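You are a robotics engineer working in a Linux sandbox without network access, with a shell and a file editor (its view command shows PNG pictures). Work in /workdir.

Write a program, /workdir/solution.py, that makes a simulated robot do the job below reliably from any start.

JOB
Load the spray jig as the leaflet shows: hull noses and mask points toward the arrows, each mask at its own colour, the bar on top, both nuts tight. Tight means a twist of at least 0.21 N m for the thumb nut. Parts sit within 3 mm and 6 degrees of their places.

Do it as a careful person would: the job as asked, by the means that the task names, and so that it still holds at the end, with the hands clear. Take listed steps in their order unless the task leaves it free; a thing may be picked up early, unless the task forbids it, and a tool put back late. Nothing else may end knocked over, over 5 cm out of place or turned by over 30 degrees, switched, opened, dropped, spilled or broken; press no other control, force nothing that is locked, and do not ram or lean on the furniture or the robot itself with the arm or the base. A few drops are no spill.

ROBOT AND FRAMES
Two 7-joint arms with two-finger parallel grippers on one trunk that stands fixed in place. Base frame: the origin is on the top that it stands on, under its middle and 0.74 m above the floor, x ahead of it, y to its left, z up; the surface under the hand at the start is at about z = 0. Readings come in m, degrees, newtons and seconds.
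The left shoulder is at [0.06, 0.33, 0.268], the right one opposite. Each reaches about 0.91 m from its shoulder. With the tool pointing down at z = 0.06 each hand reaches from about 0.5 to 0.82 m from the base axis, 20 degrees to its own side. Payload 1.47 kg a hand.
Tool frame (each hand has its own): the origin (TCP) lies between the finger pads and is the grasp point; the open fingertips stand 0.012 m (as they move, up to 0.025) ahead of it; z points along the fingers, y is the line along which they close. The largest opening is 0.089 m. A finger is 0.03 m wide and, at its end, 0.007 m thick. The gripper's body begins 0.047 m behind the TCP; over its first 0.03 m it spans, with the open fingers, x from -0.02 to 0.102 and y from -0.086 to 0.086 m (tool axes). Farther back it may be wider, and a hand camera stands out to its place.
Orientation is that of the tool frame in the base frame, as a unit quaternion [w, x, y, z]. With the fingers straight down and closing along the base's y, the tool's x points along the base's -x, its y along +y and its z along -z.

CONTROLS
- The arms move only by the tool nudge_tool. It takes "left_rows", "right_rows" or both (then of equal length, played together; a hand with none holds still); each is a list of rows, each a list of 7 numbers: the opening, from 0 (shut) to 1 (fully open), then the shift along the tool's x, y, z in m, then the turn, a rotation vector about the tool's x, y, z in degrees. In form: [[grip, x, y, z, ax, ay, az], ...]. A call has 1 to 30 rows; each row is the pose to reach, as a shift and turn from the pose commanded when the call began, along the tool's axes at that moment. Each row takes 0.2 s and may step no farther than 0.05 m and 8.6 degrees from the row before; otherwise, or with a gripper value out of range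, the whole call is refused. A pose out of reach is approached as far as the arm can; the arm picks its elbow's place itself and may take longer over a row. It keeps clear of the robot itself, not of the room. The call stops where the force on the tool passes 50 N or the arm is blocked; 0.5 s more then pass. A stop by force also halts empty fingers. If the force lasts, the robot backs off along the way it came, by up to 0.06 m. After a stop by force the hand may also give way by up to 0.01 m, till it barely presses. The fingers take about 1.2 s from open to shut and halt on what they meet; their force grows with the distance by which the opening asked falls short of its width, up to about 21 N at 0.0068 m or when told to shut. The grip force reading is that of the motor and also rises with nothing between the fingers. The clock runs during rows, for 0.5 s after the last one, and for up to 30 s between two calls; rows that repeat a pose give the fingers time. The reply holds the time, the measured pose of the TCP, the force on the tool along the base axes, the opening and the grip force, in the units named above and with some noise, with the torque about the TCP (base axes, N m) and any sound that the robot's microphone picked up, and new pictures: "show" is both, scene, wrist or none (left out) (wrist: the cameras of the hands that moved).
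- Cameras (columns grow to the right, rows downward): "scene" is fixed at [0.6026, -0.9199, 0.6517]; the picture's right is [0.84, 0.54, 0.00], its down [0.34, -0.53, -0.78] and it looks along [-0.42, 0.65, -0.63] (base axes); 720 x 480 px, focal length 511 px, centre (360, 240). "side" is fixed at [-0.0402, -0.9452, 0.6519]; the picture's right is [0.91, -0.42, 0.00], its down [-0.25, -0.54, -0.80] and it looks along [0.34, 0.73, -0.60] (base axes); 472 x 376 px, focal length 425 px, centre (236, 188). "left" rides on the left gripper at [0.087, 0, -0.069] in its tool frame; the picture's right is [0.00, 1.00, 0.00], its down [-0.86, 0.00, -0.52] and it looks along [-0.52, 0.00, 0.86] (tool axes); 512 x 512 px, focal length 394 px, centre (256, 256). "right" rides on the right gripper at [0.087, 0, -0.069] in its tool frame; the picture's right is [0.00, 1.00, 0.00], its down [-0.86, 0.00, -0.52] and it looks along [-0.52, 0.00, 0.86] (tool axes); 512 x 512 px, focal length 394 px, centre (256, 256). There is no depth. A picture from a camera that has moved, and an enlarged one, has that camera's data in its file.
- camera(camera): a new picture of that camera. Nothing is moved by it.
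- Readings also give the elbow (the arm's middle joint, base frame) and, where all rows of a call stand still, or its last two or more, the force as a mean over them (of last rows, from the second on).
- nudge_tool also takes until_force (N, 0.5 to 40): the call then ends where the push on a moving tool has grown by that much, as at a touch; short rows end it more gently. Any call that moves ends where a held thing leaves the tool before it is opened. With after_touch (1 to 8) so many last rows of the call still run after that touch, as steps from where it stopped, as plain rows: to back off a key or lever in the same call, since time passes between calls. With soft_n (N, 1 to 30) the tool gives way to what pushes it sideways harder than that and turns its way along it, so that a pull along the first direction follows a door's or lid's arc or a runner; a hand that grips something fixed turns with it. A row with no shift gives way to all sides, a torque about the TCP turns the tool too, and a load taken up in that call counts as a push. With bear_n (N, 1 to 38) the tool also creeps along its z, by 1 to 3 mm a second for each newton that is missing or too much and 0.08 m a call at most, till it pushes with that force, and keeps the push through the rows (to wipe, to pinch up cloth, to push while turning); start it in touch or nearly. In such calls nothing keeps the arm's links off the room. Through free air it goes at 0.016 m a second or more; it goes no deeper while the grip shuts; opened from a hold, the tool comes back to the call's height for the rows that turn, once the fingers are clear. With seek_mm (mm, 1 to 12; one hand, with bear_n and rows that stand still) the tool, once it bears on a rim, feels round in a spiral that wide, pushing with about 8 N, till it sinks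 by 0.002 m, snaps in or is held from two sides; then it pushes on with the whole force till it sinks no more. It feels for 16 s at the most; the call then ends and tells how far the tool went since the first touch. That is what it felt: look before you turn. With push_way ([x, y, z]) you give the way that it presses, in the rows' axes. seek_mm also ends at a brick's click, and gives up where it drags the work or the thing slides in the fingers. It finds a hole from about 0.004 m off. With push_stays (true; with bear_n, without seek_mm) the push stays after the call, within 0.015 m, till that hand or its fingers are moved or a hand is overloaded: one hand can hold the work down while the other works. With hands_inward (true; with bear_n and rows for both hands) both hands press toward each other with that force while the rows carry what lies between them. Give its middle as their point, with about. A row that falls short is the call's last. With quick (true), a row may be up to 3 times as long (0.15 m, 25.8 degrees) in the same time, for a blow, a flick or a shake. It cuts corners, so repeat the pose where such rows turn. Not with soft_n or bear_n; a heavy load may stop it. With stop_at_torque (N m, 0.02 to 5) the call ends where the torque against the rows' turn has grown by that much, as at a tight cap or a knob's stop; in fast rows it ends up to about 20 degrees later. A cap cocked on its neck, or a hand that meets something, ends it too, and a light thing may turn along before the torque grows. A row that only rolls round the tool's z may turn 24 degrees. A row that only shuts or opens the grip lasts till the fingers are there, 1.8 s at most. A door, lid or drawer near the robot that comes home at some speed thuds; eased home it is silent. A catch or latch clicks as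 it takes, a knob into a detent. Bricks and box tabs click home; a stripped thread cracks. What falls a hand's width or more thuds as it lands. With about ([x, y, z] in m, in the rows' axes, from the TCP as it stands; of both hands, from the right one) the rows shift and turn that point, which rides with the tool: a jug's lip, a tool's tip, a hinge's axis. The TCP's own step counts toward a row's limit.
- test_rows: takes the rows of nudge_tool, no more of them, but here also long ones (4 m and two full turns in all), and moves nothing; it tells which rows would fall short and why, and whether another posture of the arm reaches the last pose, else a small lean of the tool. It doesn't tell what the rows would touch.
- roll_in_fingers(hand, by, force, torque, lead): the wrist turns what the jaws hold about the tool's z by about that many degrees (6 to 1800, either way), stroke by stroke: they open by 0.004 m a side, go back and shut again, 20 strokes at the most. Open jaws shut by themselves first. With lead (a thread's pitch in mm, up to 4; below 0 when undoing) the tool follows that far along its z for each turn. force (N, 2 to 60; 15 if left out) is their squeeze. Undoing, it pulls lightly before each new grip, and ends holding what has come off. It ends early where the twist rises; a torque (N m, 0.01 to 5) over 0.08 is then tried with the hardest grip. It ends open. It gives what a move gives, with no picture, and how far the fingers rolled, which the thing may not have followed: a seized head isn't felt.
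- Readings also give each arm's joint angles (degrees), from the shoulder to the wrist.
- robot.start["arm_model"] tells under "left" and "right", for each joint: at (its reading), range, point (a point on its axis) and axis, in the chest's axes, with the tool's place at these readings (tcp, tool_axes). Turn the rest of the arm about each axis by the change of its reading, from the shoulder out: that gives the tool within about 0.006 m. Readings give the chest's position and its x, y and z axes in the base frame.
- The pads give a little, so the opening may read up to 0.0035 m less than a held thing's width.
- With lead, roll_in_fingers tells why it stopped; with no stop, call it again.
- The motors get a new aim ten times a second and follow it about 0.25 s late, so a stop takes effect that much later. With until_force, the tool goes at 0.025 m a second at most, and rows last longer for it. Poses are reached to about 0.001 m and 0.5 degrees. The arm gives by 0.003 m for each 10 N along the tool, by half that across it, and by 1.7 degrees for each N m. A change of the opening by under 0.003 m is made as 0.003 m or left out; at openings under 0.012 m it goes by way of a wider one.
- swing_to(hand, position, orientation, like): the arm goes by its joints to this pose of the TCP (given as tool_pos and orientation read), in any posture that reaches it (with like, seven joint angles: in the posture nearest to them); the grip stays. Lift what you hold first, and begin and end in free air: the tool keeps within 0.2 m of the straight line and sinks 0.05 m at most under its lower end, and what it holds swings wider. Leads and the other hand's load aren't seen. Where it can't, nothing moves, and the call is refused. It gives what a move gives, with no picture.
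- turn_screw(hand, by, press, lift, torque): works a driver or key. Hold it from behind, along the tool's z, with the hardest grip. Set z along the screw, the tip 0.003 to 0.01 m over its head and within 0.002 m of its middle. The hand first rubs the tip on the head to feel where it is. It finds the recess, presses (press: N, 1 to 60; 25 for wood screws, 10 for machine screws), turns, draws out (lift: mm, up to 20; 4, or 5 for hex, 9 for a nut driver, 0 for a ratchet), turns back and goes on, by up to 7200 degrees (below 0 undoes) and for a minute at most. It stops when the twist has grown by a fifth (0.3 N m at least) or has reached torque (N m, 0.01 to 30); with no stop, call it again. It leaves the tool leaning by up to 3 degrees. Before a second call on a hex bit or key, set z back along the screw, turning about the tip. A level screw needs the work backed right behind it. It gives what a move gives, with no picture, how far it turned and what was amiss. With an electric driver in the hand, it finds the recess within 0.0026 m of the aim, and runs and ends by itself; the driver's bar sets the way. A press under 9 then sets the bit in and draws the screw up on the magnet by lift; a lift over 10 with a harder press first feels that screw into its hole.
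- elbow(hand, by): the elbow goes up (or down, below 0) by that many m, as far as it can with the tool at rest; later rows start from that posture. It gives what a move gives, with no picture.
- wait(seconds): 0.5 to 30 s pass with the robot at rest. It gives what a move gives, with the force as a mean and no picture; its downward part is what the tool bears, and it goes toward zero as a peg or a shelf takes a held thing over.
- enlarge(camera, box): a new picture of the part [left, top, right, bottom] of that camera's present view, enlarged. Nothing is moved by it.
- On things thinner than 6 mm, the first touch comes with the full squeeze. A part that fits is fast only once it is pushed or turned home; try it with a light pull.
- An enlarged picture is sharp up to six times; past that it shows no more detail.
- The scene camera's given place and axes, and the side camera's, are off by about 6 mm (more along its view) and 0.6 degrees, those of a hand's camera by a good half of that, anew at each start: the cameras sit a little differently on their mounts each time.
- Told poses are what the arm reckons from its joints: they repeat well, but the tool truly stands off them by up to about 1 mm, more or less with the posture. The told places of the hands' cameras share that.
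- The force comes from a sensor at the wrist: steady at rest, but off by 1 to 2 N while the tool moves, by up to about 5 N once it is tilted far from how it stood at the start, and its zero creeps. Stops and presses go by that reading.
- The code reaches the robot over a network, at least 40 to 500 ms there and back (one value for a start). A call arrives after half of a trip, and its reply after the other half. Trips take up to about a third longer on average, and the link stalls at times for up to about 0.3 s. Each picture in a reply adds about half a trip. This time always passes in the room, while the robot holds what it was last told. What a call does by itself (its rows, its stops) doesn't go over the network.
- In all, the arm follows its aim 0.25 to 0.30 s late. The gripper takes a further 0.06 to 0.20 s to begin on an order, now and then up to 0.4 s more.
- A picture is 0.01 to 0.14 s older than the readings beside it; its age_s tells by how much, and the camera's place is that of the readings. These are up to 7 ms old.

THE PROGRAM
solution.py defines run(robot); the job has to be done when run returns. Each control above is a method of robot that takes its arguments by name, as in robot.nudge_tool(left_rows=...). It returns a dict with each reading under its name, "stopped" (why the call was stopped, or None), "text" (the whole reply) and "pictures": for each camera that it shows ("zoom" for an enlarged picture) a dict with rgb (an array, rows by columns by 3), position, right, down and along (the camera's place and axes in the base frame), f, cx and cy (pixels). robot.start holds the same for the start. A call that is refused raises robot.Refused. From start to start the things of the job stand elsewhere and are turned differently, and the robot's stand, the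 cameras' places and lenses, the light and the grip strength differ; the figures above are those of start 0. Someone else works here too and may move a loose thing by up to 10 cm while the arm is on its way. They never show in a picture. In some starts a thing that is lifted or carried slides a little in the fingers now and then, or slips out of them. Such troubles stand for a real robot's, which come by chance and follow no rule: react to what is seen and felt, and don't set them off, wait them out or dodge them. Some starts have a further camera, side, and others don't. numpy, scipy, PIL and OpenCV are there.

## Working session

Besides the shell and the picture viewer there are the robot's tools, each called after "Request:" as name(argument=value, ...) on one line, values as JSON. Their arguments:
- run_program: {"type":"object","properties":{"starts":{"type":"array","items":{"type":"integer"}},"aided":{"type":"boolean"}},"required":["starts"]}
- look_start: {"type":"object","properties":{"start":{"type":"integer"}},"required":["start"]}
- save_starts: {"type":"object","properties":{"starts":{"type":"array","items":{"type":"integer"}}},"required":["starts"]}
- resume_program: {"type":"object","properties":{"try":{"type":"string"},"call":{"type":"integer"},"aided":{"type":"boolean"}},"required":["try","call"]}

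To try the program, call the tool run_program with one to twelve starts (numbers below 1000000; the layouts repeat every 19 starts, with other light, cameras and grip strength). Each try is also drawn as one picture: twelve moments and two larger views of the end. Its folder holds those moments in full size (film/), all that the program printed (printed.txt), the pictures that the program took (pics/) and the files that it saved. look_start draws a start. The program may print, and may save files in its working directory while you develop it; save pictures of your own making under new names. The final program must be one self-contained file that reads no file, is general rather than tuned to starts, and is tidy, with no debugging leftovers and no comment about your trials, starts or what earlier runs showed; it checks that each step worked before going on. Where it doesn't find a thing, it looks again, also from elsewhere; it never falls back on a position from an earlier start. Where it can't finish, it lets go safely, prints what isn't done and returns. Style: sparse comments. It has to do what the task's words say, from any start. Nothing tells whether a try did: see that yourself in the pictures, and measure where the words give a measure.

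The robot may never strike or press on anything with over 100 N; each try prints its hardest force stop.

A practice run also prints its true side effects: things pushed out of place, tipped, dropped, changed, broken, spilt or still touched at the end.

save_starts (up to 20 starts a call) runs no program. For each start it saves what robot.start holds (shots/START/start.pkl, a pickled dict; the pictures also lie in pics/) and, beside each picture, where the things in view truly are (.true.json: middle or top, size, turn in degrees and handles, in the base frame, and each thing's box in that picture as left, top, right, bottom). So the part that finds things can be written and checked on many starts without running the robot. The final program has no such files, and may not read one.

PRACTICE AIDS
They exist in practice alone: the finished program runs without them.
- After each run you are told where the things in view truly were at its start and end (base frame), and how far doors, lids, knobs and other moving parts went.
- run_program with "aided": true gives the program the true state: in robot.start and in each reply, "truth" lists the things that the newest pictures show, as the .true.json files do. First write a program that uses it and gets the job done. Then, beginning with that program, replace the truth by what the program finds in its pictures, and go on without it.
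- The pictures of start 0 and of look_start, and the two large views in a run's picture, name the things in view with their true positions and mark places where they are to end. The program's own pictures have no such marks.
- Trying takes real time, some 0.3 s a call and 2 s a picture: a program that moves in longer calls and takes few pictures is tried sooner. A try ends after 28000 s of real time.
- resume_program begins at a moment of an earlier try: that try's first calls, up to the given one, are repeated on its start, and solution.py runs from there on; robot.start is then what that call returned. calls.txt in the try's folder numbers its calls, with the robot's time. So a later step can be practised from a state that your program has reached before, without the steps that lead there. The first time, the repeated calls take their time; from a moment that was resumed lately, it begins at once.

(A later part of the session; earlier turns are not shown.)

```bash
cd /workdir; sed -n 1010,1560p solution.py
```

```text
        return np.c_[centres, np.full(len(centres), 0.013)]

# ---------------------------------------------------------------- the room

WALL_GAP = 0.008


def box(place, corners):
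    low, high = corners.min(0), corners.max(0)
    return place @ frame((low + high) / 2), (high - low) / 2


class Room:
    """The table's edges and the tall things on it. Until it is surveyed, all but its near part is barred."""

    def __init__(self):
        self.back, self.left, self.right = 0.64, 0.485, -0.6
        self.leaflet = None
        self.jars = []

    def survey(self, views):
        score, place = search(views, LEAFLET, (0.3, -0.4), (0.7, 0.4), turns=(-0.5, 0.5))[0]
        if score < 0.5:
            raise Trouble("the leaflet isn't in sight")
        view = max(views, key=lambda v: v.shown.mean() - abs(v.camera[1, 3] - place[1, 3]))
        self.leaflet = fit(view, LEAFLET.edges, place, leeway(6, 0.1, 0.01, 2), 0.012).pose
        views = [view.without(self.screen()) for view in views]
        run, along = np.arange(0.3, 0.95, 2 * MM), np.arange(0.1, 0.6, 0.005)
        self.left, self.right = table_edge(views, 1, run + 0.1, along), table_edge(views, 1, -run - 0.1, along)
        self.back = table_edge(views, 0, run + 0.28, np.arange(-0.8, self.left - 0.02, 0.005))
        self.jars = [place for score, place in search(views, JAR, *self.bounds(0.15), count=5) if score > 0.5]

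    def screen(self, margin=0.0):
        """The leaflet's outline, less a margin at its foot."""
        return [carry(self.leaflet, np.maximum(LEAFLET.corners, (margin, -1, 0)))]

    def open_at(self, point):
        """Whether a loose thing could lie there."""
        low, high = self.bounds()
        x, y, _ = carry(inv(self.leaflet), point)
        on_table = np.all(low < point[:2]) and np.all(point[:2] < high + WALL_GAP)
        return on_table and not (0.01 < x < 0.19 and abs(y) < 0.21)

    def bounds(self, near=-0.04):
        return np.array([near, self.right]), np.array([self.back, self.left])

    def tall(self, gap=0.0):
        """Boxes round the tall things; the walls are taken to stand gap behind the table's edges."""
        far = np.array([2, 2, 2.0])
        boxes = [(flat(self.back + gap + 2, 0), far), (flat(0, self.left + gap + 2), far),
                 (flat(0, self.right - 2.15), far * (1, 1, 0.14))]
        if self.leaflet is None:
            return boxes + [(flat(2.42, 0), far * (1, 1, 0.135))]
        card = self.leaflet @ frame(axes=ry(LEAN))
        return boxes + [box(card, grid((-6, 10), (-216, 216), 0, 312)),
                        box(self.leaflet, grid((100, 193), (-150, 150), 0, 150)),
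                        *(box(jar, JAR.corners) for jar in self.jars)]

# ---------------------------------------------------------------- moving the robot

PARK = np.radians([0, -25, 0, 75, 0, 100, 0])
CLEAR, FLOOR = 0.098, 0.088
LEVEL = 20 * DEG
TRAVEL = np.array([1, 1, 1, 1, 1, 1, 0.4])


def between(a, b, step, turn=8 * DEG, first=False):
    """Frames along the straight way from a to b."""
    d = six_of(inv(a) @ b)
    n = int(max(1, np.ceil(np.linalg.norm(d[:3]) / step), np.ceil(np.linalg.norm(d[3:]) / turn)))
    return [a @ small(d * i / n) for i in range(0 if first else 1, n + 1)]


class Rig:
    """The robot, with moves that are planned clear of the room."""

    def __init__(self, robot, room):
        self.robot, self.room, self.state = robot, room, robot.start
        self.arms = {hand: Arm(robot.start, hand) for hand in HANDS}
        self.aim = {hand: self.tool(hand) for hand in HANDS}
        self.grip = dict.fromkeys(HANDS, 1.0)
        self.rng = np.random.default_rng(0)

    def call(self, name, **args):
        try:
            reply = getattr(self.robot, name)(**args)
        except self.robot.Refused as refusal:
            raise Trouble(f"{name} was refused: {refusal}") from None
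        if "left_tool_pos" in reply:
            self.state = reply
        return reply

    def tool(self, hand):
        w, x, y, z = self.state[f"{hand}_orientation"]
        return frame(self.state[f"{hand}_tool_pos"], Rotation.from_quat([x, y, z, w]).as_matrix())

    def joints(self, hand):
        return np.radians(self.state[f"{hand}_joint angles"])

    def width(self, hand):
        return self.state[f"{hand}_width"]

    def picture(self, hand):
        reply = self.call("nudge_tool", **{f"{hand}_rows": [[self.grip[hand], 0, 0, 0, 0, 0, 0]]}, show="wrist")
        return reply["pictures"][hand]

    def space(self, hand, shape=None, other_parked=False, checked=WHOLE):
        other = other_hand(hand)
        balls = self.arms[other].balls(PARK if other_parked else self.joints(other), hand_balls(FULL_OPENING))
        return Space(self.arms[hand], self.room.tall(), np.vstack([TRUNK, np.concatenate(balls, 1)[0]]),
                     np.vstack([arm.column for arm in self.arms.values()]),
                     hand_balls(self.width(hand)) if shape is None else shape, checked)

    def play(self, hand, frames, **guard):
        """Goes through frames in one call; tells why it was stopped, if it was."""
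        steps = [six_of(inv(self.aim[hand]) @ f) for f in frames]
        rows = [[self.grip[hand], *map(float, d[:3]), *map(float, d[3:] / DEG)] for d in steps]
        stopped = self.call("nudge_tool", **{f"{hand}_rows": rows}, **guard)["stopped"]
        # The commanded pose isn't told, so it is tracked and drawn toward the measured one.
        miss = six_of(inv(frames[-1]) @ self.tool(hand))
        share = 1.0 if stopped or "bear_n" in guard or np.linalg.norm(miss[:3]) > 3 * MM else 0.4
        self.aim[hand] = frames[-1] @ small(share * miss)
        return stopped

    def glide(self, hand, *targets, step=0.03, hold=1):
        """Moves through free air along straight lines."""
        frames = [self.aim[hand]]
        for target in targets:
            frames += between(frames[-1], target, step)
        frames = frames[1:] + [targets[-1]] * hold
        for part in np.array_split(np.array(frames), int(np.ceil(len(frames) / 20))):
            stopped = self.play(hand, part)
            distance, angle = apart(self.tool(hand), part[-1])
            if stopped or distance > 8 * MM or angle > 4 * DEG:
                raise Trouble(stopped or f"the {hand} hand fell short")

    def settle(self, hand, target, distance=0.6 * MM, angle=0.4 * DEG):
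        for _ in range(5):
            self.glide(hand, target)
            if np.all(np.less(apart(self.tool(hand), target), (distance, angle))):
                return

    def feel(self, hand, target, force, step=0.005):
        """Creeps toward target till the tool meets something; tells how far short it stopped."""
        frames = between(self.aim[hand], target, max(step, apart(self.aim[hand], target)[0] / 28))
        self.play(hand, frames, until_force=force)
        return self.tool(hand)[2, 3] - target[2, 3]

    def seek(self, hand, width):
        """Bears down and feels round for a hole; tells how far the tool sank."""
        before = self.tool(hand)[2, 3]
        self.play(hand, [self.aim[hand]] * 3, bear_n=8, seek_mm=width)
        return before - self.tool(hand)[2, 3]

    def jaws(self, hand, opening):
        self.grip[hand] = float(np.clip(opening / FULL_OPENING, 0, 1))
        if abs(self.width(hand) - opening) > MM:
            self.call("nudge_tool", **{f"{hand}_rows": [[self.grip[hand], 0, 0, 0, 0, 0, 0]]})
        return self.width(hand)

    def roll(self, hand, degrees, pitch, twist):
        reply = self.call("roll_in_fingers", hand=hand, by=degrees, lead=pitch, torque=twist, force=30)
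        self.aim[hand], self.grip[hand] = self.tool(hand), self.width(hand) / FULL_OPENING
        return reply

    def turn_back(self, hand, target):
        """Rolls the open hand to a frame on its own axis, the way that unwinds the wrist."""
        angle = yaw_of(inv(self.aim[hand]) @ target)
        wrist = self.joints(hand)[6]
        angle = min((angle, angle - np.sign(angle) * 2 * np.pi), key=lambda a: abs(wrist + a * self.arms[hand].sense))
        self.glide(hand, self.aim[hand] @ flat(0, 0, angle / 2), target)

    def swing(self, hand, q, splits=2):
        """Goes by the joints to a posture; a swing that is refused is tried in halves, if there is ample room."""
        target = self.arms[hand].tool(q)
        x, y, z, w = map(float, Rotation.from_matrix(target[:3, :3]).as_quat())
        try:
            reply = self.call("swing_to", hand=hand, position=target[:3, 3].tolist(), orientation=[w, x, y, z],
                              like=np.degrees(q).tolist())
        except Trouble:
            if not splits or self.space(hand).gaps(np.linspace(self.joints(hand), q, 9))[0].min() < 0.07:
                raise
            self.swing(hand, (self.joints(hand) + q) / 2, splits - 1)
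            return self.swing(hand, q, splits - 1)
        self.aim[hand] = self.tool(hand)
        if reply["stopped"]:
            raise Halt(reply["stopped"])
        if np.abs(q - self.joints(hand)).max() > 25 * DEG:
            raise Trouble(f"the {hand} arm took another posture")

    def rise(self, hand):
        """Draws the hand straight up till it is above everything low."""
        balls = carry_balls(self.tool(hand), hand_balls(self.width(hand)))
        lack = CLEAR + 0.006 - (balls[:, 2] - balls[:, 3]).min()
        if lack > 0.004:
            self.glide(hand, raised(self.tool(hand), lack), hold=0)

    def travel(self, hand, goal, load=None, any_posture=False):
        """Takes the hand to a posture; a load, given as balls, is kept level."""
        if load is None:
            self.rise(hand)
        shape = hand_balls(self.width(hand)) if load is None else np.vstack([hand_balls(self.width(hand)), load])
        reason = f"no free way for the {hand} arm"
        for attempt in range(5):
            there = np.all(np.less(apart(self.tool(hand), self.arms[hand].tool(goal)), (4 * MM, 2 * DEG)))
            if there and (any_posture or np.abs(goal - self.joints(hand)).max() < 3 * DEG):
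                return
            path = self.space(hand, shape).route(self.joints(hand), goal, FLOOR, self.rng,
                                                 np.pi if load is None else LEVEL, direct=attempt == 0)
            if path is None:
                continue
            try:
                for a, b in zip(path, path[1:]):
                    for q in self.stages(hand, a, b):
                        self.swing(hand, q)
                return
            except Halt:
                raise
            except Trouble as trouble:
                reason = str(trouble)
        raise Trouble(reason)

    def stages(self, hand, a, b):
        """Splits a straight joint move into swings that keep the tool near a straight line."""
        way = self.arms[hand].chain(np.linspace(a, b, 9))[0][-1]
        bulge = np.linalg.norm(way - np.linspace(way[0], way[-1], 9), axis=1).max()
        if np.abs(b - a).max() < 100 * DEG and bulge < 0.12 and way[:, 2].min() > way[[0, -1], 2].min() - 0.03:
            return [b]
        return self.stages(hand, a, (a + b) / 2) + self.stages(hand, (a + b) / 2, b)

    def park(self, hand):
        self.travel(hand, PARK, any_posture=True)

    def effort(self, hand, q):
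        return 0.3 * np.abs(q - self.joints(hand)) @ TRAVEL

    def reach(self, hand, targets):
        """Takes the empty hand to whichever of the tool frames is easiest."""
        q = np.vstack([self.arms[hand].postures(target, 15 * DEG) for target in targets])
        cost = self.space(hand).strain(q) + self.effort(hand, q)
        if not np.isfinite(cost).any():
            raise Trouble(f"the {hand} hand can't get there")
        self.travel(hand, q[cost.argmin()], any_posture=True)


# ---------------------------------------------------------------- the job

HOVER, NEAR = 0.105, 0.04
PLATE, MASK_FLOOR, BAR_FLOOR, BAR_TOP, NUT_REST = 0.014, 0.0275, 0.0565, 0.0685, 0.076
PITCH = 1.25
TWISTS, LAST_TWIST = (0.3, 0.3, 0.27, 0.25, 0.235), 0.42
NUDGES = ((0, 0, -4), (0, 0, 4), (-3, 0, 0), (3, 0, 0), (-12, 0, 0), (12, 0, 0), (-20, 0, 180))
PITCHES = np.radians([-36, -24, -12, 0, 13, 26, 40])
BITES = list(product((0, 6, -6, 12, -12), (10, 6, 2)))
TIP_CORNERS = grid((-15, 15), (0,), 25)
PINCH = frame((0, 0, 0.018))
MEETINGS, BACK = ((0.3, 0, 0.27), (0.35, 0, 0.27), (0.35, 0, 0.45)), frame((0, 0, -0.08))


@dataclass
class Plan:
    """A way to move a part: the postures are those over it, after the lift, and over its goal."""
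    cost: float
    hand: str
    grip: np.ndarray
    goal: int
    over: np.ndarray
    lifted: np.ndarray
    arrived: np.ndarray


def hover_over(goal, part):
    return raised(goal, max(HOVER - goal[2, 3], part.handling.depth + 0.035))


def descent(goal, part, grip):
    return between(hover_over(goal, part) @ grip, goal @ grip, 0.035, first=True)


def approach(part, grip):
    """Tool frames for the first look at a part, for the last look, and for taking it."""
    low, last = part.pose @ grip, part.pose @ frame((0, 0, NEAR)) @ grip
    aside = frame(part.handling.peek * low[:3, 0] * (1, 1, 0))
    return aside @ raised(last, HOVER - NEAR), last, low


def squeeze(opening, frames, boxes):
    """The cost of taking the hand through frames among low things."""
    shape = hand_balls(opening)
    return float(crowding(box_gap(np.stack([carry_balls(f, shape) for f in frames]), boxes).min()))


def outcomes(axis):
    """The cost of letting a nut go at each of the pitches, for its axis in the tool's frame.

    From a tilt under 70 degrees it falls upright, from over 110 on its head; in between it stays on its rim.
    """
    tilts = np.arccos(np.clip(-(ry(PITCHES) @ axis)[:, 2], -1, 1)) / DEG
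    return np.interp(tilts, (0, 45, 70, 90, 110, 180), (0, 1, 6, 6, 10, 6)) + np.abs(PITCHES)


def release(pitch, held):
    """The tool's frame, at a pitch, that sets a nut down on the origin; held is the nut's frame in the tool's."""
    tool = fingers_down(0, 0, 0, 0) @ frame(axes=ry(pitch))
    lowest = carry(tool, np.vstack([carry(held, TUMBLED_NUT.corners), TIP_CORNERS]))[:, 2].min()
    return frame(-np.r_[(tool @ held @ HUB)[:2, 3], lowest]) @ tool


def looking_down(x, y, z, yaws):
    return [fingers_down(x, y, z, yaw) @ inv(MOUNT) for yaw in yaws]


def distinct(plans, count):
    """The cheapest plans that differ from each other."""
    kept = []
    for plan in sorted(plans, key=lambda p: p.cost):
        unlike = (np.abs(np.r_[plan.lifted - k.lifted, plan.arrived - k.arrived]).max() > 25 * DEG for k in kept)
        if len(kept) < count and plan.cost < np.inf and all(unlike):
            kept.append(plan)
    return kept


class Job:
    def __init__(self, robot):
        self.room = Room()
        self.rig = Rig(robot, self.room)
        self.eyes = {hand: Eye() for hand in HANDS}
        self.hulls = [Part(*HULL_LIES) for _ in NESTS]
        self.masks = {colour: Part(*lies) for colour, lies in MASK_LIES.items()}
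        self.bar = Part(*BAR_LIES)
        self.nuts = [Part(*NUT_LIES) for _ in range(2)]
        self.parts = [self.bar, *self.masks.values(), *self.hulls, *self.nuts]
        self.jig, self.jig_lost = None, False
        self.nest_of = {}
        self.tried, self.tight = [], []
        self.held = None

    def do(self):
        views = self.persist(self.survey)
        for hand in HANDS:
            self.persist(self.calibrate, hand)
        self.room.survey(views)
        self.take_stock(views)
        for parts in (self.hulls, list(self.masks.values()), [self.bar]):
            for _ in parts:
                self.persist(self.load, parts)
        for _ in self.nuts:
            self.persist(self.fasten)

    def persist(self, step, *args, attempts=20):
        for attempt in range(attempts):
            try:
                return step(*args, attempt=attempt)
            except Trouble as trouble:
                print(f"{step.__name__}: {trouble}")
                self.let_go()
        raise Trouble(f"{step.__name__} failed {attempts} times")

    def seats(self, part):
        """Where in the jig a part may go."""
        def at(parts, y):
            return [p.seat for p in parts if p.seat is not None and abs(p.seat[1, 3] - y * MM) < 0.02]

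        if part.kind is HULL:
            return [flat(0, y * MM, 0, PLATE) for y in NESTS if not at(self.hulls, y)]
        if part.kind is BAR:
            return [flat(0, 0, yaw * DEG, BAR_FLOOR) for yaw in (-90, 90)]
        if part.kind is NUT:
            return [flat(0, y * MM, yaw * DEG, NUT_REST) for y in (-STUD, STUD) if not at(self.nuts, y)
                    for yaw in (0, 90, 180, 270)]
        hull, = at(self.hulls, self.nest_of[part.kind.name])
        return [flat(0.6 * hull[0, 3], hull[1, 3], 0, MASK_FLOOR)]

    def undone(self):
        return ([f"{part.kind.name} not in place" for part in self.parts if part.seat is None]
                + ["nut not tight" for nut in self.nuts if nut.seat is not None and nut not in self.tight])

    # ------------------------------------------------------------ looking

    def look(self, hand):
        picture = self.rig.picture(hand)
        return View(self.eyes[hand], picture, self.rig.tool(hand)[:3, 3], self.rig.width(hand))

    def withdraw(self):
        for hand in sorted(HANDS, key=lambda hand: -abs(self.rig.tool(hand)[1, 3])):
            self.rig.park(hand)

    def overview(self):
        """Pictures from high above, with the jaws open and shut so as to see past them."""
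        self.withdraw()
        views = []
        for hand in HANDS:
            for opening in (FULL_OPENING, 0.0):
                self.rig.jaws(hand, opening)
                views.append(self.look(hand))
        return views

    def vantages(self):
        """Closer views over the whole table, one after the other."""
        low, high = self.room.bounds(0.0)
        for y in np.linspace(high[1] - 0.12, low[1] + 0.12, 5):
            hand = HANDS[bool(y < 0)]
            self.rig.park(other_hand(hand))
            for x in (0.18, high[0] - 0.14):
                try:
                    self.rig.jaws(hand, FULL_OPENING)
                    self.rig.reach(hand, looking_down(x, y, 0.5, np.arange(0, 360, 30) * DEG))
                except Trouble:
                    continue
                yield [self.look(hand)]

    def survey(self, attempt):
        views = self.overview()
        self.room.survey(views)
        self.find_jig(views, 0.65)
        return views

    def find_jig(self, overview, needed, turns=None):
        for views in chain([overview], self.vantages()):
            views = [view.without(self.room.screen()) for view in views]
            score, place = search(views, JIG, *self.room.bounds(), turns=turns)[0]
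            if score > needed:
                self.jig_lost = False
                return self.set_jig(place)
        raise Trouble("the jig isn't in sight")

    def set_jig(self, place):
        self.jig = flat(*place[:2, 3], yaw_of(place), place[2, 3])
        for part in self.parts:
            if part.seat is not None:
                part.pose = self.jig @ part.seat

    def take_stock(self, views, heights=(0.0,), last_resort=False):
        """Finds the parts whose poses aren't known; as a last resort also fallen or half hidden ones."""
        views = [view.without(self.room.screen(0.02)) for view in views]
        for part in self.parts:
            if part.pose is None:
                found = [(score, lie, pose) for lie in (part.lies if last_resort else part.lies[:1])
                         for score, pose in self.spot(part, lie.kind, views, *self.room.bounds(), heights)
                         if last_resort or score > 0.86 or not lie.kind.round]
                _, part.lie, part.pose = max(found, key=lambda one: one[0], default=(0, part.lies[0], None))

    def others(self, part=None):
        return [other for other in self.parts if other is not part and other.pose is not None]

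    def ground(self, pose):
        """The height of what is under a place: the table or the jig's plate."""
        return PLATE * (box_gap(np.r_[pose[:2, 3], 0.01, 0][None, None], [box(self.jig, JIG.corners)])[0] < 0)

    def spot(self, part, kind, views, low, high, heights):
        """Scores and likely poses of a part, the best first; other parts that could pass for it are left out."""
        alike = [other.outline() for other in self.others(part) if other.kind.colour == kind.colour]
        views = [view.without(alike) for view in views]
        found = sorted((one for z in heights for one in search(views, kind, low, high, z, 2)), key=lambda one: -one[0])
        needed = 0.5 if kind is TUMBLED_NUT else 0.62
        return [(score, pose) for score, pose in found
                if score > needed and self.room.open_at(pose[:3, 3]) and pose[2, 3] >= self.ground(pose)]

    def find(self, parts):
        """Looks for the parts over the whole table, then from elsewhere."""
        for part in self.parts:
            if part.seat is None:
                part.pose = None
        overview = self.overview()
        if self.jig_lost:
            self.find_jig(overview, 0.45, yaw_of(self.jig) + np.array([-0.7, 0.7]))
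        taken = []
        for views in chain([overview], self.vantages()):
            self.take_stock(views)
            self.take_stock(views, (PLATE, 0.04))
            if all(part.pose is not None for part in parts):
                return
            taken += views
        self.take_stock(taken, (0.0, PLATE), last_resort=True)

    def calibrate(self, hand, attempt):
        """Looks at the empty jig from several sides, to learn the camera's mount and the nests' colours."""
        if attempt:
            self.find_jig(self.overview(), 0.65)
        self.rig.park(other_hand(hand))
        self.rig.jaws(hand, FULL_OPENING)
        views, places = [], []
        first = yaw_of(self.rig.tool(hand)) + attempt * 25 * DEG
        for turn, z in ((-100, 0.2), (-20, 0.14), (20, 0.21), (100, 0.16), (180, 0.19)):
            yaws = first + (turn + np.array([0, -20, 20])) * DEG
            try:
                self.rig.reach(hand, [fingers_down(*self.jig[:2, 3], z, yaw) @ flat(-0.01, 0) for yaw in yaws])
            except Trouble:
                continue
            views.append(self.look(hand))
            middle, yaw = self.jig[:2, 3], yaw_of(self.jig)
            places.append(search(views[-1:], JIG, middle - 0.022, middle + 0.022, turns=(yaw - 0.08, yaw + 0.08))[0][1])
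        if len(views) < 3:
            raise Trouble(f"the {hand} hand can't get over the jig")
        self.set_jig(calibrate(views, JIG, places))
        arrows = np.stack([carry(self.jig, grid((62, 66, 70, 74), (y - 4, y, y + 4), 14.2)) for y in NESTS])
        for colour, mask in MASKS.items():
            match = np.multiply(*mosaic(views, [view.likeness(colour, 1.5) for view in views], arrows))
            self.nest_of[mask.name] = NESTS[match.mean(1).argmax()]
        if len(set(self.nest_of.values())) < len(NESTS):
            raise Trouble("the arrows' colours are unclear")

    def see_jig(self, view):
        view = view.without([part.outline() for part in self.others()])
        seen = fit(view, JIG.edges, self.jig, leeway(1.2, 0.5, 0.1, 0.5), 0.0025)
        if seen.support < 0.7:
            nudges = ((0, 0, 0), (4, 0, 0), (-4, 0, 0), (0, 4, 0), (0, -4, 0), (0, 0, 1), (0, 0, -1))
            guesses = [self.jig @ flat(x * MM, y * MM, yaw * DEG) for x, y, yaw in nudges]
            loose = best_fit(view, JIG.edges, guesses, leeway(5, 0.5, 0.1, 3), 0.006)
            seen = loose if loose.support > seen.support + 0.08 else seen
        if seen.support < 0.4:
            self.jig_lost = True
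            raise Trouble("the jig isn't where it was")
        self.set_jig(seen.pose)

    def see_stud(self, view, seat):
        guess = self.jig @ flat(*seat[:2, 3])
        guesses = [guess @ flat(x * MM, y * MM) for x in (0, -3, 3) for y in (0, -4, 4, -8, 8)]
        seen = best_fit(view, STUD_TIP, guesses, leeway(1.2, 0.2, 0.05, 0.01), 0.0025)
        if seen.support < 0.5:
            raise Trouble("the stud isn't seen")
        self.set_jig(frame((seen.pose - guess)[:3, 3]) @ self.jig)

    def nearby(self, view, part, kind, heights):
        near = part.pose[:2, 3]
        return [place for _, place in self.spot(part, kind, [view], near - 0.13, near + 0.13, heights)]

    def fit_level(self, view, part, kind):
        """Fits a kind of thing, on the table or the plate, near where a part was last seen."""
        nudges = circle(2.5, 6, 0) / MM if kind.round else NUDGES
        guesses = [place @ flat(x * MM, y * MM, yaw * DEG)
                   for place in self.nearby(view, part, kind, [self.ground(part.pose)])[:1]
                   for x, y, yaw in ((0, 0, 0), *nudges)]
        return best_fit(view, kind.edges, guesses, kind.leeway(3, 0.5, 0.3, 4))

    def fit_part(self, view, part):
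        """How a part lies, and its fit: flat on some side, or else leaning on something."""
        fits = {lie: self.fit_level(view, part, lie.kind) for lie in part.lies}
        likeliest = max(fits, key=lambda lie: fits[lie].support)
        lie = likeliest if fits[likeliest].support > 0.65 else part.lie
        seen = fits[lie]
        if seen.support < 0.78:
            guesses = [part.pose] + [place @ small(np.r_[0, 0, 0, tilt, 0] * 10 * DEG)
                                     for place in self.nearby(view, part, lie.kind, np.arange(6) * PLATE)[:3]
                                     for tilt in ((0, 0), (1, 0), (-1, 0), (0, 1), (0, -1))]
            loose = best_fit(view, lie.kind.edges, guesses, lie.kind.leeway(4, 6, 8, 5), 0.005)
            seen = loose if loose.support > seen.support + 0.1 else seen
        return lie, seen

    def fit_nut(self, view, nut):
        """How a nut lies, and its fit: on either face, or else at any tilt."""
```

```bash
cd /workdir; sed -n 1560,2075p solution.py
```

```text
        """How a nut lies, and its fit: on either face, or else at any tilt."""
        lie, seen = max(((lie, self.fit_level(view, nut, lie.kind)) for lie in (UPRIGHT, UPTURNED)),
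                        key=lambda one: one[1].support)
        for heights in ([self.ground(nut.pose)], np.arange(6) * PLATE):
            for place in self.nearby(view, nut, TUMBLED_NUT, heights)[:len(heights)] if seen.support < 0.8 else ():
                loose = fit_tumbled(view, place)
                if loose.support > seen.support + 0.08:
                    lie, seen = UPRIGHT if tilt_of(loose.pose) < 8 * DEG else TUMBLED, loose
                    if tilt_of(seen.pose) > 172 * DEG:
                        lie, seen.pose = UPTURNED, seen.pose @ inv(UPTURNED.upright)
        return lie, seen

    def see_loose(self, view, part):
        """Measures a part near where it was last seen."""
        is_nut, last = part in self.nuts, part.pose
        part.lie, seen = (self.fit_nut if is_nut else self.fit_part)(view, part)
        kind = part.kind
        if seen.support < (0.65 if is_nut else 0.5):
            part.pose = None
            raise Trouble(f"the {kind.name} isn't where it was")
        part.pose = toward(view, seen.pose, max(0, -carry(seen.pose, kind.corners)[:, 2].min()))
        turn = yaw_of(inv(part.pose) @ last)
        part.pose = part.pose @ flat(0, 0, round(turn / kind.period) * kind.period)

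    def see_held(self, view, part):
        """Measures how a part sits in the fingers; it can sag and swivel between them."""
        pinch = part.grip @ PINCH
        edges, guess = placed(inv(pinch), part.kind.edges), view.tool @ PINCH
        swivel = 0.01 if part.kind.round else 3 if part.handling is BY_KNOB else 0.6
        freedom = np.r_[0.6 * MM, 0.6 * MM, 2 * MM, np.array([0.6, 2, swivel]) * DEG]
        guesses = [guess @ small((0, 0, sag * MM, 0, tilt * DEG, 0)) for sag in (0, 3, 6, -3) for tilt in (0, -4, 4)]
        seen = best_fit(view, edges, guesses, freedom, 0.003)
        if seen.support < 0.65:
            loose = best_fit(view, edges, guesses, freedom * (8, 2, 3, 3, 5, 3), 0.007)
            seen = loose if loose.support > seen.support + 0.1 else seen
        if seen.support < 0.5:
            raise Trouble(f"the {part.kind.name} has shifted in the fingers")
        part.pose = seen.pose @ inv(pinch)
        part.grip = inv(part.pose) @ view.tool

    # ------------------------------------------------------------ planning

    def clutter(self, part):
        """Boxes round the low things that the fingers must miss when they take a part."""
        return ([box(self.jig, corners) for corners in FIXTURES]
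                + [box(other.pose, other.kind.corners) for other in self.others(part)])

    def laden(self, hand, part, grip):
        return self.rig.space(hand, np.vstack([hand_balls(part.handling.width), part.balls(grip)]), True)

    def setbacks(self, part):
        """The plans that have failed on a part where it lies."""
        return [plan for place, plan in self.tried if np.linalg.norm((place - part.pose)[:3, 3]) < 0.02]

    def options(self, hand, part, grip, goals, over, lifted, cost):
        plans, studs = [], [box(self.jig, corners) for corners in STUDS]
        for n, goal in enumerate(goals):
            way = descent(goal, part, grip)
            arrived, _, strain = self.laden(hand, part, grip).stands(way)
            total = (cost[:, None] + strain + 0.8 * np.abs(lifted[:, None] - arrived) @ TRAVEL
                     + squeeze(part.handling.release, way, studs))
            for i, j in zip(*np.unravel_index(np.argsort(total, None)[:60], total.shape)):
                plans.append(Plan(total[i, j], hand, grip, n, over[i], lifted[i], arrived[j]))
        return plans

    def feasible(self, part, plans, count, tries):
        for plan in distinct(plans, count):
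            space = self.laden(plan.hand, part, plan.grip)
            if space.route(plan.lifted, plan.arrived, FLOOR, self.rig.rng, LEVEL, tries):
                return plan
        return None

    def plan(self, part, goals):
        """Chooses the hand, the grip and the goal for a part; what has failed before counts against a choice."""
        opening, plans = part.handling.opening, []
        grips = [(cost + squeeze(opening, between(*approach(part, grip)[1:], 0.01), self.clutter(part)), grip)
                 for cost, grip in part.handling.grips]
        for cost, grip in sorted(grips, key=lambda pair: pair[0]):
            if cost == np.inf:
                break
            plan = self.feasible(part, [plan for plan in plans if plan.cost < cost + 3], 10, 0)
            if plan:
                return plan
            first, last, low = approach(part, grip)
            way = between(first, last, 0.04, first=True) + [low, last, raised(last, HOVER - NEAR)]
            for hand in HANDS:
                over, lifted, strain = self.rig.space(hand, hand_balls(opening), True).stands(way)
                strain += cost + 0.5 * self.rig.effort(hand, over)
                for failed in self.setbacks(part):
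                    if failed.hand == hand:
                        strain += 1 + 2 * (failed.grip is grip) + 3 * (np.abs(over - failed.over).max(1) < 25 * DEG)
                if len(over):
                    plans += self.options(hand, part, grip, goals, over, lifted, strain)
        return self.feasible(part, plans, 25, 0) or self.feasible(part, plans, 8, 150)

    def stand(self, part, grips, way, price, checked=WHOLE):
        """The plan with the most room to go through way(grip) at a part; price sees to the rest of the hand."""
        plans, priced = [], [(grip, price(grip)) for grip in grips]
        for hand in HANDS:
            space = self.rig.space(hand, hand_balls(part.handling.opening), True, checked)
            for grip, cost in (pair for pair in priced if pair[1] < np.inf):
                over, _, strain = space.stands(way(grip))
                cost += strain + 0.5 * self.rig.effort(hand, over) + 0.5 * over[:, 6] ** 2
                for failed in self.setbacks(part):
                    cost += (failed.hand == hand) * (1 + 3 * (np.abs(over - failed.over).max(1) < 25 * DEG))
                plans += [Plan(c, hand, grip, 0, q, q, q) for c, q in zip(cost, over) if c < np.inf]
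        return min(plans, key=lambda plan: plan.cost, default=None)

    def clearings(self, part):
        """Free places on the table, within easy reach, where a part can be put down and taken anew."""
        spots = floor_grid(np.arange(0.22, 0.52, 0.03), np.arange(-0.42, 0.45, 0.03), 0.01).reshape(-1, 3)
        gap = box_gap(np.c_[spots, np.zeros(len(spots))][:, None], self.room.tall() + self.clutter(part))
        elsewhere = np.linalg.norm(spots - part.pose[:3, 3], axis=1) > 0.08
        usable = elsewhere & (gap > part.kind.corners[:, 0].max() + 0.03)
        spots = sorted(spots[usable], key=lambda spot: np.hypot(spot[0] - 0.4, spot[1] - 0.5 * part.pose[1, 3]))
        return [flat(x, y, yaw * DEG) for x, y, _ in spots[:9:3] for yaw in (0, 90, 180, 270)]

    # ------------------------------------------------------------ handling

    def load(self, parts, attempt):
        """Puts one more of the parts in its place."""
        parts = [part for part in parts if part.seat is None]
        if self.jig_lost or attempt % 6 == 5 or any(part.pose is None for part in parts):
            self.find(parts)
        seen = sorted((part for part in parts if part.pose is not None), key=self.urgency)
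        for part in seen:
            if part.lie is TUMBLED:
                self.inspect(part)
            if self.stuck(part) and attempt % 2:
                continue
            if part.fallen:
                if self.turn_over(part):
                    raise Trouble(f"the {part.kind.name} had to be turned over")
                continue
            seats = self.seats(part)
            plan = self.plan(part, [self.jig @ seat for seat in seats])
            if plan and (len(self.setbacks(part)) < 4 or not self.relay(part)):
                self.take(part, plan)
                self.convey(plan.hand, part, [self.jig @ seats[plan.goal]])
                self.insert(plan.hand, part, seats[plan.goal])
                self.check_seat(plan.hand, part, seats[plan.goal])
                return part
            if plan or self.relay(part):
                raise Trouble(f"the {part.kind.name} had to be put down on the way")
        if not seen:
            raise Trouble(f"the {parts[0].kind.name} isn't in sight")
        part = seen[0]
        if part in self.nuts and not (self.stuck(part) and attempt % 4 == 3) and self.pluck(part):
            raise Trouble("the nut had to be laid anew")
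        self.drag(part)
        raise Trouble(f"the {part.kind.name} had to be slid clear")

    def stuck(self, part):
        """Whether a part on the table has defied so many plans that other means should get their turn."""
        return len(self.setbacks(part)) > 5 and not self.ground(part.pose)

    def urgency(self, part):
        """What lies on the jig goes first, then what lies closest to an arm's foot."""
        reach = min(np.linalg.norm((part.pose[:3, 3] - arm.shoulder)[:2]) for arm in self.rig.arms.values())
        return len(self.setbacks(part)) // 3, part.pose[2, 3] < 0.003, reach

    def relay(self, part):
        """Takes a part up, to be put down where it is easier to get at."""
        goals = self.clearings(part)
        plan = self.plan(part, goals)
        if plan:
            self.take(part, plan)
            self.held = (plan.hand, part, goals[plan.goal])
        return plan is not None

    def go_over(self, part, plan):
        if plan is None:
            raise Trouble(f"there is no room for a hand at the {part.kind.name}")
        self.tried.append((part.pose, plan))
        self.rig.park(other_hand(plan.hand))
        self.rig.rise(plan.hand)
        self.rig.jaws(plan.hand, part.handling.opening)
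        self.rig.travel(plan.hand, plan.over)

    def confirm(self, hand, part):
        """Measures a part from close by; the plan for it is dropped if it lies otherwise than was thought."""
        lie, pose = part.lie, part.pose
        self.see_loose(self.look(hand), part)
        distance, angle = apart(pose, part.pose)
        tipped = part.lie is not lie or abs(tilt_of(part.pose) - tilt_of(pose)) > 4 * DEG
        if tipped or distance > 0.012 or angle > 12 * DEG:
            self.tried.pop()
            raise Trouble(f"the {part.kind.name} lies otherwise than planned for")

    def drag(self, part):
        """Presses on a part that the fingers can't get round, and slides it to where there is more room."""
        rig, boxes, balls = self.rig, self.clutter(part) + self.room.tall(WALL_GAP), part.balls(inv(part.pose))
        shifts = circle(45, 24, 0)
        gaps = np.array([box_gap(balls + share * np.c_[shifts, np.zeros(24)][:, None], boxes)
                         for share in (0, 0.25, 0.5, 0.75, 1)])
        scrape = np.maximum(0, np.minimum(gaps[0], 0) - gaps.min(0))
        remoteness = np.linalg.norm(part.pose[:3, 3] + shifts - (0.35, 0, 0), axis=1)
        shift = frame(shifts[np.argmax(np.minimum(gaps[-1], 0.03) - 5 * scrape - 0.1 * remoteness)])

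        def way(grip):
            top = carry(part.pose, (0, 0, part.kind.edges[0][..., 2].max()))
            if part.lie is TUMBLED:
                top = np.r_[(part.pose @ HUB)[:2, 3], part.outline()[:, 2].max()]
            press = fingers_down(*top, 0) @ inv(grip)
            near = raised(press, 0.02)
            return [near @ frame((0, 0, -0.06 / grip[2, 2])), near, press, shift @ press, raised(shift @ press, 0.08)]

        def price(grip):
            return squeeze(0, way(grip), boxes) + abs(grip[0, 3]) / 0.01 + 8 * tilt_of(grip)

        grips = [frame(np.array([x, -np.sign(lean) * 7, 25]) * MM, turn_about(0, lean * DEG) @ rz(yaw * DEG))
                 for x in (0, -11, 11) for lean in (0, -35, 35) for yaw in range(0, 360, 30)]
        plan = self.stand(part, grips, way, price, PALM)
        self.go_over(part, plan)
        self.confirm(plan.hand, part)
        rig.jaws(plan.hand, 0.0)
        above, near, press, _, _ = way(plan.grip)
        rig.glide(plan.hand, above, near)
        if abs(rig.feel(plan.hand, raised(press, -0.006), 4) - 0.006) > 0.005:
            raise Trouble(f"the fingers didn't meet the {part.kind.name}")
        rig.play(plan.hand, between(rig.aim[plan.hand], shift @ rig.aim[plan.hand], 0.003), bear_n=5,
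                 push_way=plan.grip[:3, 2].tolist())
        part.pose = shift @ part.pose

    def pinches(self, nut, pose):
        """Costs and tool frames for pinching a nut across its head or by its faces."""
        hub, axis = (pose @ HUB)[:3, 3], pose[:3, 2]
        boxes, floor = self.clutter(nut) + self.room.tall(WALL_GAP), nut.outline()[:, 2].min()
        for yaw, pitch in product(np.arctan2(axis[1], axis[0]) + np.arange(0, 360, 15) * DEG, PITCHES):
            aim = fingers_down(*hub, yaw) @ frame(axes=ry(pitch))
            own = axis @ aim[:3, :3]
            skew = min(abs(own[1]), 0.5 * np.hypot(own[0], own[2])) / 0.1
            bites = [(abs(x) / 6 + (10 - depth) / 4, aim @ frame(np.array([x, 0, depth - 25]) * MM))
                     for x, depth in BITES if skew < 2]
            bites = [(cost + squeeze(TUMBLED.handling.opening, [tool], boxes), tool) for cost, tool in bites
                     if carry(tool, TIP_CORNERS)[:, 2].min() > floor + MM]
            cost, tool = min(bites, key=lambda bite: bite[0], default=(np.inf, None))
            if cost < np.inf:
                yield cost + skew + abs(pitch) + outcomes(own).min(), tool

    def inspect(self, part):
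        """Measures a part from wherever there is room for a hand above it."""
        perches = [grip_at(0, 130, yaw) @ flat(x * MM, y * MM)
                   for x, y in ((0, 0), (60, 0), (30, 60), (30, -60)) for yaw in range(0, 360, 30)]
        plan = self.stand(part, perches, lambda perch: [frame(part.pose[:3, 3]) @ perch],
                          lambda perch: np.hypot(*perch[:2, 3]) / 0.03)
        self.go_over(part, plan)
        self.see_loose(self.look(plan.hand), part)

    def pluck(self, nut):
        """Takes up a nut however it lies, if it can, and puts it down in the open and nearer to upright."""
        rig, opening = self.rig, TUMBLED.handling.opening
        if nut.lie is not TUMBLED:
            self.inspect(nut)
        pose = nut.pose @ UPTURNED.upright if nut.lie is UPTURNED else nut.pose
        plan = self.stand(nut, list(self.pinches(nut, pose)),
                          lambda pinch: [raised(pinch[1], z) for z in (HOVER, 0.05, 0)], lambda pinch: pinch[0], PALM)
        if plan is None:
            return False
        nut.lie, nut.pose, hand, (_, tool) = TUMBLED, pose, plan.hand, plan.grip
        self.go_over(nut, plan)
        rig.settle(hand, raised(tool, 0.035))
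        if rig.feel(hand, tool, 4, 0.003) > 4 * MM:
            raise Trouble("the fingers didn't get down to the nut")
        if not 0.008 < rig.jaws(hand, 0.0) < 0.033:
            rig.jaws(hand, opening)
            raise Trouble("the fingers missed the nut")
        held = inv(rig.tool(hand)) @ nut.pose
        nut.grip, self.held = inv(held), (hand, nut, nut.pose)
        rig.glide(hand, raised(rig.tool(hand), HOVER))
        clearings, clutter, pitches = self.clearings(nut), self.clutter(nut), PITCHES[outcomes(held[:3, 2]).argsort()]
        tools = [place @ release(pitch, held) for pitch in pitches for place in clearings]
        goal = self.convey(hand, nut, [tool @ held for tool in tools if squeeze(opening, [tool], clutter) < np.inf])
        self.held = (hand, nut, goal)
        self.put_down(hand, nut, goal)
        return True

    def take(self, part, plan):
        rig, hand, name = self.rig, plan.hand, part.kind.name
        self.go_over(part, plan)
        self.confirm(hand, part)
        _, last, low = approach(part, plan.grip)
        rig.glide(hand, raised(last, HOVER - NEAR), last)
        view = self.look(hand)
        if fit(view, part.kind.edges, part.pose, leeway(0.8, 0.5, 0.3, 0.8), 0.002).support < 0.5:
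            self.see_loose(view, part)
            raise Trouble(f"the {name} has been moved")
        rig.settle(hand, last)
        if rig.feel(hand, low, 5) > 2 * MM:
            raise Trouble(f"the fingers didn't get down to the {name}")
        rig.settle(hand, low, 0.8 * MM)
        if abs(rig.jaws(hand, 0.0) - part.handling.width) > 2.5 * MM:
            rig.jaws(hand, part.handling.opening)
            raise Trouble(f"the grip on the {name} is wrong")
        part.grip, self.held = plan.grip, (hand, part, part.pose)
        rig.glide(hand, last, raised(last, HOVER - NEAR))
        if not self.holds(hand, part):
            raise Trouble(f"the {name} has slipped")
        if not part.fallen:
            self.see_held(self.look(hand), part)

    def convey(self, hand, part, goals):
        """Carries a part till it hovers over the first of the goals that can be reached, and tells which."""
        here = self.rig.joints(hand)[None]
        for goal in goals:
            plans = self.options(hand, part, part.grip, [goal], here, here, np.zeros(1))
            plan = self.feasible(part, plans, 12, 0) or self.feasible(part, plans, 6, 300)
            if plan:
                self.rig.travel(hand, plan.arrived, part.balls(part.grip))
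                return goal
        raise Trouble(f"no way to carry the {part.kind.name}")

    def insert(self, hand, part, seat):
        """Aims by the pictures and lowers the part by touch, till it goes all the way down."""
        rig, how = self.rig, part.handling
        for x, y in how.trials:
            rig.glide(hand, hover_over(self.jig @ seat, part) @ part.grip)
            view = self.look(hand)
            self.see_held(view, part)
            self.see_jig(view)
            if part.kind is NUT:
                self.see_stud(view, seat)
            goal = self.jig @ seat @ flat(x * MM, y * MM)
            above = raised(goal, how.depth + 0.01)
            rig.glide(hand, above @ part.grip)
            self.see_held(self.look(hand), part)
            rig.settle(hand, above @ part.grip, 0.4 * MM, 0.2 * DEG)
            height = rig.feel(hand, raised(goal, -0.004) @ part.grip, 5, 0.0025) - 0.004
            if how.seek and 0.002 < height < how.depth + 0.002 and self.holds(hand, part):
                height = rig.feel(hand, raised(goal, -0.005) @ part.grip, 9, 0.0015) - 0.005
                if height > 0.002 and self.holds(hand, part):
                    height -= rig.seek(hand, how.seek)
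            if height < 0.003 or not self.holds(hand, part):
                part.pose, self.held = self.jig @ seat, None
                rig.jaws(hand, how.release)
                return
            print(f"the {part.kind.name} stopped {height / MM:.0f} mm above its place")
            rig.glide(hand, raised(rig.tool(hand), 0.012))
        raise Trouble(f"the {part.kind.name} doesn't go in")

    def holds(self, hand, part):
        """Judged by the width at which the jaws halt, since their force may dip while a part slides."""
        return abs(self.rig.jaws(hand, 0.0) - part.handling.width) < 0.004

    def check_seat(self, hand, part, seat):
        if part.kind is NUT:
            # A nut catches in the thread at once; it is checked when it is tightened.
            part.seat = seat.copy()
            return
        self.rig.glide(hand, raised(self.rig.tool(hand), 0.085))
        view = self.look(hand)
        self.see_jig(view)
        seen = fit(view, part.kind.edges, self.jig @ seat, part.kind.leeway(1.5, 1.5, 1, 2))
        part.pose, off = seen.pose, six_of(inv(self.jig @ seat) @ seen.pose)
        if (seen.support < 0.55 or np.hypot(*off[:2]) > 2.2 * MM or off[2] > 2.5 * MM
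                or np.hypot(*off[3:5]) > 3 * DEG or abs(off[5]) > 4 * DEG):
            raise Trouble(f"the {part.kind.name} doesn't sit right")
        part.seat = seat @ flat(*off[:2]) if part.kind is HULL else seat.copy()

    def let_go(self):
        """Puts down what is still held, at the worst right where it is, and lifts the hands clear."""
        for attempt in range(4):
            try:
                if self.held:
                    hand, part, place = self.held
                    self.put_down(hand, part, place if attempt < 2 else self.below(hand, part))
                for hand in HANDS:
                    self.rig.rise(hand)
                return
            except Trouble as trouble:
                print(f"letting go: {trouble}")

    def below(self, hand, part):
        """The place right under a held part; level only if the arm has room to turn it so."""
        tool = self.rig.tool(hand)
        pose = tool @ inv(part.grip)
        level = flat(*pose[:2, 3], yaw_of(pose))
        way = between(tool, hover_over(level, part) @ part.grip, 0.03) + descent(level, part, part.grip)
        if self.laden(hand, part, part.grip).trace(self.rig.joints(hand), way)[1][0] < np.inf:
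            return level
        return raised(pose, -carry(pose, part.kind.corners)[:, 2].min())

    def put_down(self, hand, part, place):
        rig = self.rig
        if rig.jaws(hand, 0.0) < 2 * MM:
            part.pose = self.held = None
            return
        bottom = carry(rig.tool(hand) @ inv(part.grip), part.kind.corners)[:, 2].min()
        if np.linalg.norm((rig.tool(hand) @ inv(part.grip) - place)[:2, 3]) > 0.03:
            rig.glide(hand, raised(rig.tool(hand), max(0, HOVER - bottom)))
            place = self.convey(hand, part, [place, *self.clearings(part)])
        above = hover_over(place, part) @ part.grip
        if rig.tool(hand)[2, 3] > above[2, 3] - 0.01:
            rig.glide(hand, above)
        rig.feel(hand, raised(place, -0.006) @ part.grip, 4, 0.003)
        rig.jaws(hand, part.handling.opening)
        part.pose, self.held = place, None

    def meeting(self, giver, part, catch):
        """The posture in which one hand offers a part so that the other can get at it, low down if possible."""
        rig, taker, choices = self.rig, other_hand(giver), [(np.inf, None)]
        side = rig.arms[giver].shoulder * (0, 1, 0)
        facing = Rotation.align_vectors([unit(side)], [unit((catch - part.grip)[:3, 2])])[0].as_matrix()
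        for point, spin in product(MEETINGS, np.arange(0, 360, 30) * DEG):
            place = frame(point, ry(spin) @ facing)
            q, _, strain = self.laden(giver, part, part.grip).stands([place @ part.grip])
            _, _, catching = rig.space(taker, None, True).stands([place @ catch @ BACK, place @ catch])
            choices += zip(strain + rig.effort(giver, q) + catching.min(initial=np.inf) + 20 * point[2], q)
        q = min(choices, key=lambda choice: choice[0])[1]
        if q is None:
            raise Trouble(f"the hands can't pass the {part.kind.name}")
        return q

    def turn_over(self, part):
        """Takes up a part that lies the wrong way, if it can, and passes it to the other hand the right way up."""
        rig, lie, place = self.rig, part.lie, [*self.clearings(part), part.pose][0]
        plan = self.plan(part, [part.pose])
        if plan is None:
            return False
        self.take(part, plan)
        giver, taker, how = plan.hand, other_hand(plan.hand), part.lies[0].handling
        shape, holding = hand_balls(how.opening), inv(lie.upright) @ part.grip
        grip = max(lie.catches, key=lambda grip: ball_gap(carry_balls(holding, shape), carry_balls(grip, shape)))
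        rig.travel(giver, self.meeting(giver, part, lie.upright @ grip), part.balls(part.grip))
        catch = rig.tool(giver) @ inv(holding) @ grip
        rig.jaws(taker, how.opening)
        rig.reach(taker, [catch @ BACK])
        rig.settle(taker, catch @ frame((0, 0, -0.025)))
        rig.feel(taker, catch, 4)
        passed = abs(rig.jaws(taker, 0.0) - how.width) < 0.003 and apart(rig.tool(taker), catch)[0] < 0.006
        leaving = giver if passed else taker
        rig.jaws(leaving, (part.handling if passed else how).opening)
        if passed:
            part.lie, part.pose, part.grip = part.lies[0], catch @ inv(grip), grip
            self.held = (taker, part, place)
        rig.glide(leaving, rig.tool(leaving) @ BACK)
        rig.park(leaving)
        return True

    # ------------------------------------------------------------ the nuts

    def see_nut(self, hand, nut):
        """Measures how high a nut stands on its stud."""
        view = self.look(hand)
        self.see_jig(view)
        guesses = [frame(self.jig[:3, :3] @ nudge) @ nut.pose for nudge in grid((0, -4, 4), (0, -5, 5), 0, -4, 4)]
        seen = best_fit(view, NUT.edges, guesses, leeway(0.7, 3, 0.3, 0.01), 0.003)
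        if seen.support < 0.6:
            self.see_stud(view, nut.seat)
            nut.pose = nut.seat = None
            raise Trouble("the nut isn't on its stud")
        height = seen.pose[2, 3]
        nut.seat[2, 3] = np.clip(height - self.jig[2, 3], BAR_TOP, NUT_REST + 0.002)
        self.set_jig(frame((seen.pose - nut.pose)[:3, 3] * (1, 1, 0)) @ self.jig)
        return height - self.jig[2, 3]

    def fasten(self, attempt):
        """Puts one more nut on its stud, unless one is waiting there, and tightens it."""
        waiting = [nut for nut in self.nuts if nut.seat is not None and nut not in self.tight]
        self.tighten(waiting[0] if waiting else self.load(self.nuts, attempt))

    def tighten(self, nut):
        rig = self.rig
        if self.jig_lost:
            self.find([])

        def way(grip):
            low = frame(nut.pose[:3, 3]) @ grip
            turned = [low @ flat(0, 0, turn) for turn in np.r_[30:91:30, 60:-91:-30] * DEG]
            return [raised(low, 0.07), raised(low, 0.03), low, *turned]

        plan = self.stand(nut, [grip_at(0, 27.1, yaw) for yaw in range(0, 360, 45)], way, lambda grip: 0)
        self.go_over(nut, plan)
        hand = plan.hand
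        height = self.see_nut(hand, nut)

        def hold():
            return flat(*nut.pose[:2, 3], z=max(height, BAR_TOP)) @ plan.grip

        rig.glide(hand, raised(hold(), 0.02))
        if rig.feel(hand, hold(), 5) > 2 * MM:
            raise Trouble("the fingers didn't get down to the nut")
        twists, tight = list(TWISTS), False
        while twists and not tight:
            rig.settle(hand, hold(), 0.4 * MM)
            reply = rig.roll(hand, 540, PITCH, twists.pop(0) if height < BAR_TOP - MM else twists[0])
            height -= max(reply.get("fingers rolled", 0), 90) / 360 * PITCH * MM
            tight = "torque asked" in (reply["stopped"] or "")
            if reply["stopped"] and not tight:
                break
            rig.turn_back(hand, hold())
        if tight:
            # A last pull, at which the fingers slip round the nut.
            rig.settle(hand, hold(), 0.4 * MM)
            rig.roll(hand, 120, PITCH, LAST_TWIST)
        rig.glide(hand, raised(rig.tool(hand), 0.07))
        nut.seat[2, 3] = max(height, BAR_TOP)
        if self.see_nut(hand, nut) > BAR_TOP + 2 * MM:
            raise Trouble("the nut hasn't gone down")
        if not tight:
            raise Trouble("the nut's twist stayed too low")
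        self.tight.append(nut)


def run(robot):
    job = Job(robot)
    try:
        job.do()
    except (Trouble, ValueError) as trouble:
        print(f"Giving up: {trouble}")
    job.let_go()
    try:
        job.withdraw()
    except Trouble as trouble:
        print(f"The hands stay just above the work: {trouble}")
    print("Not done: " + ", ".join(job.undone()) if job.undone() else "The jig is loaded and both nuts are tight.")
```

```bash
cd /workdir; cp solution.py final_v4.py; cp -r src src_v8
```

```text
(no output)
```

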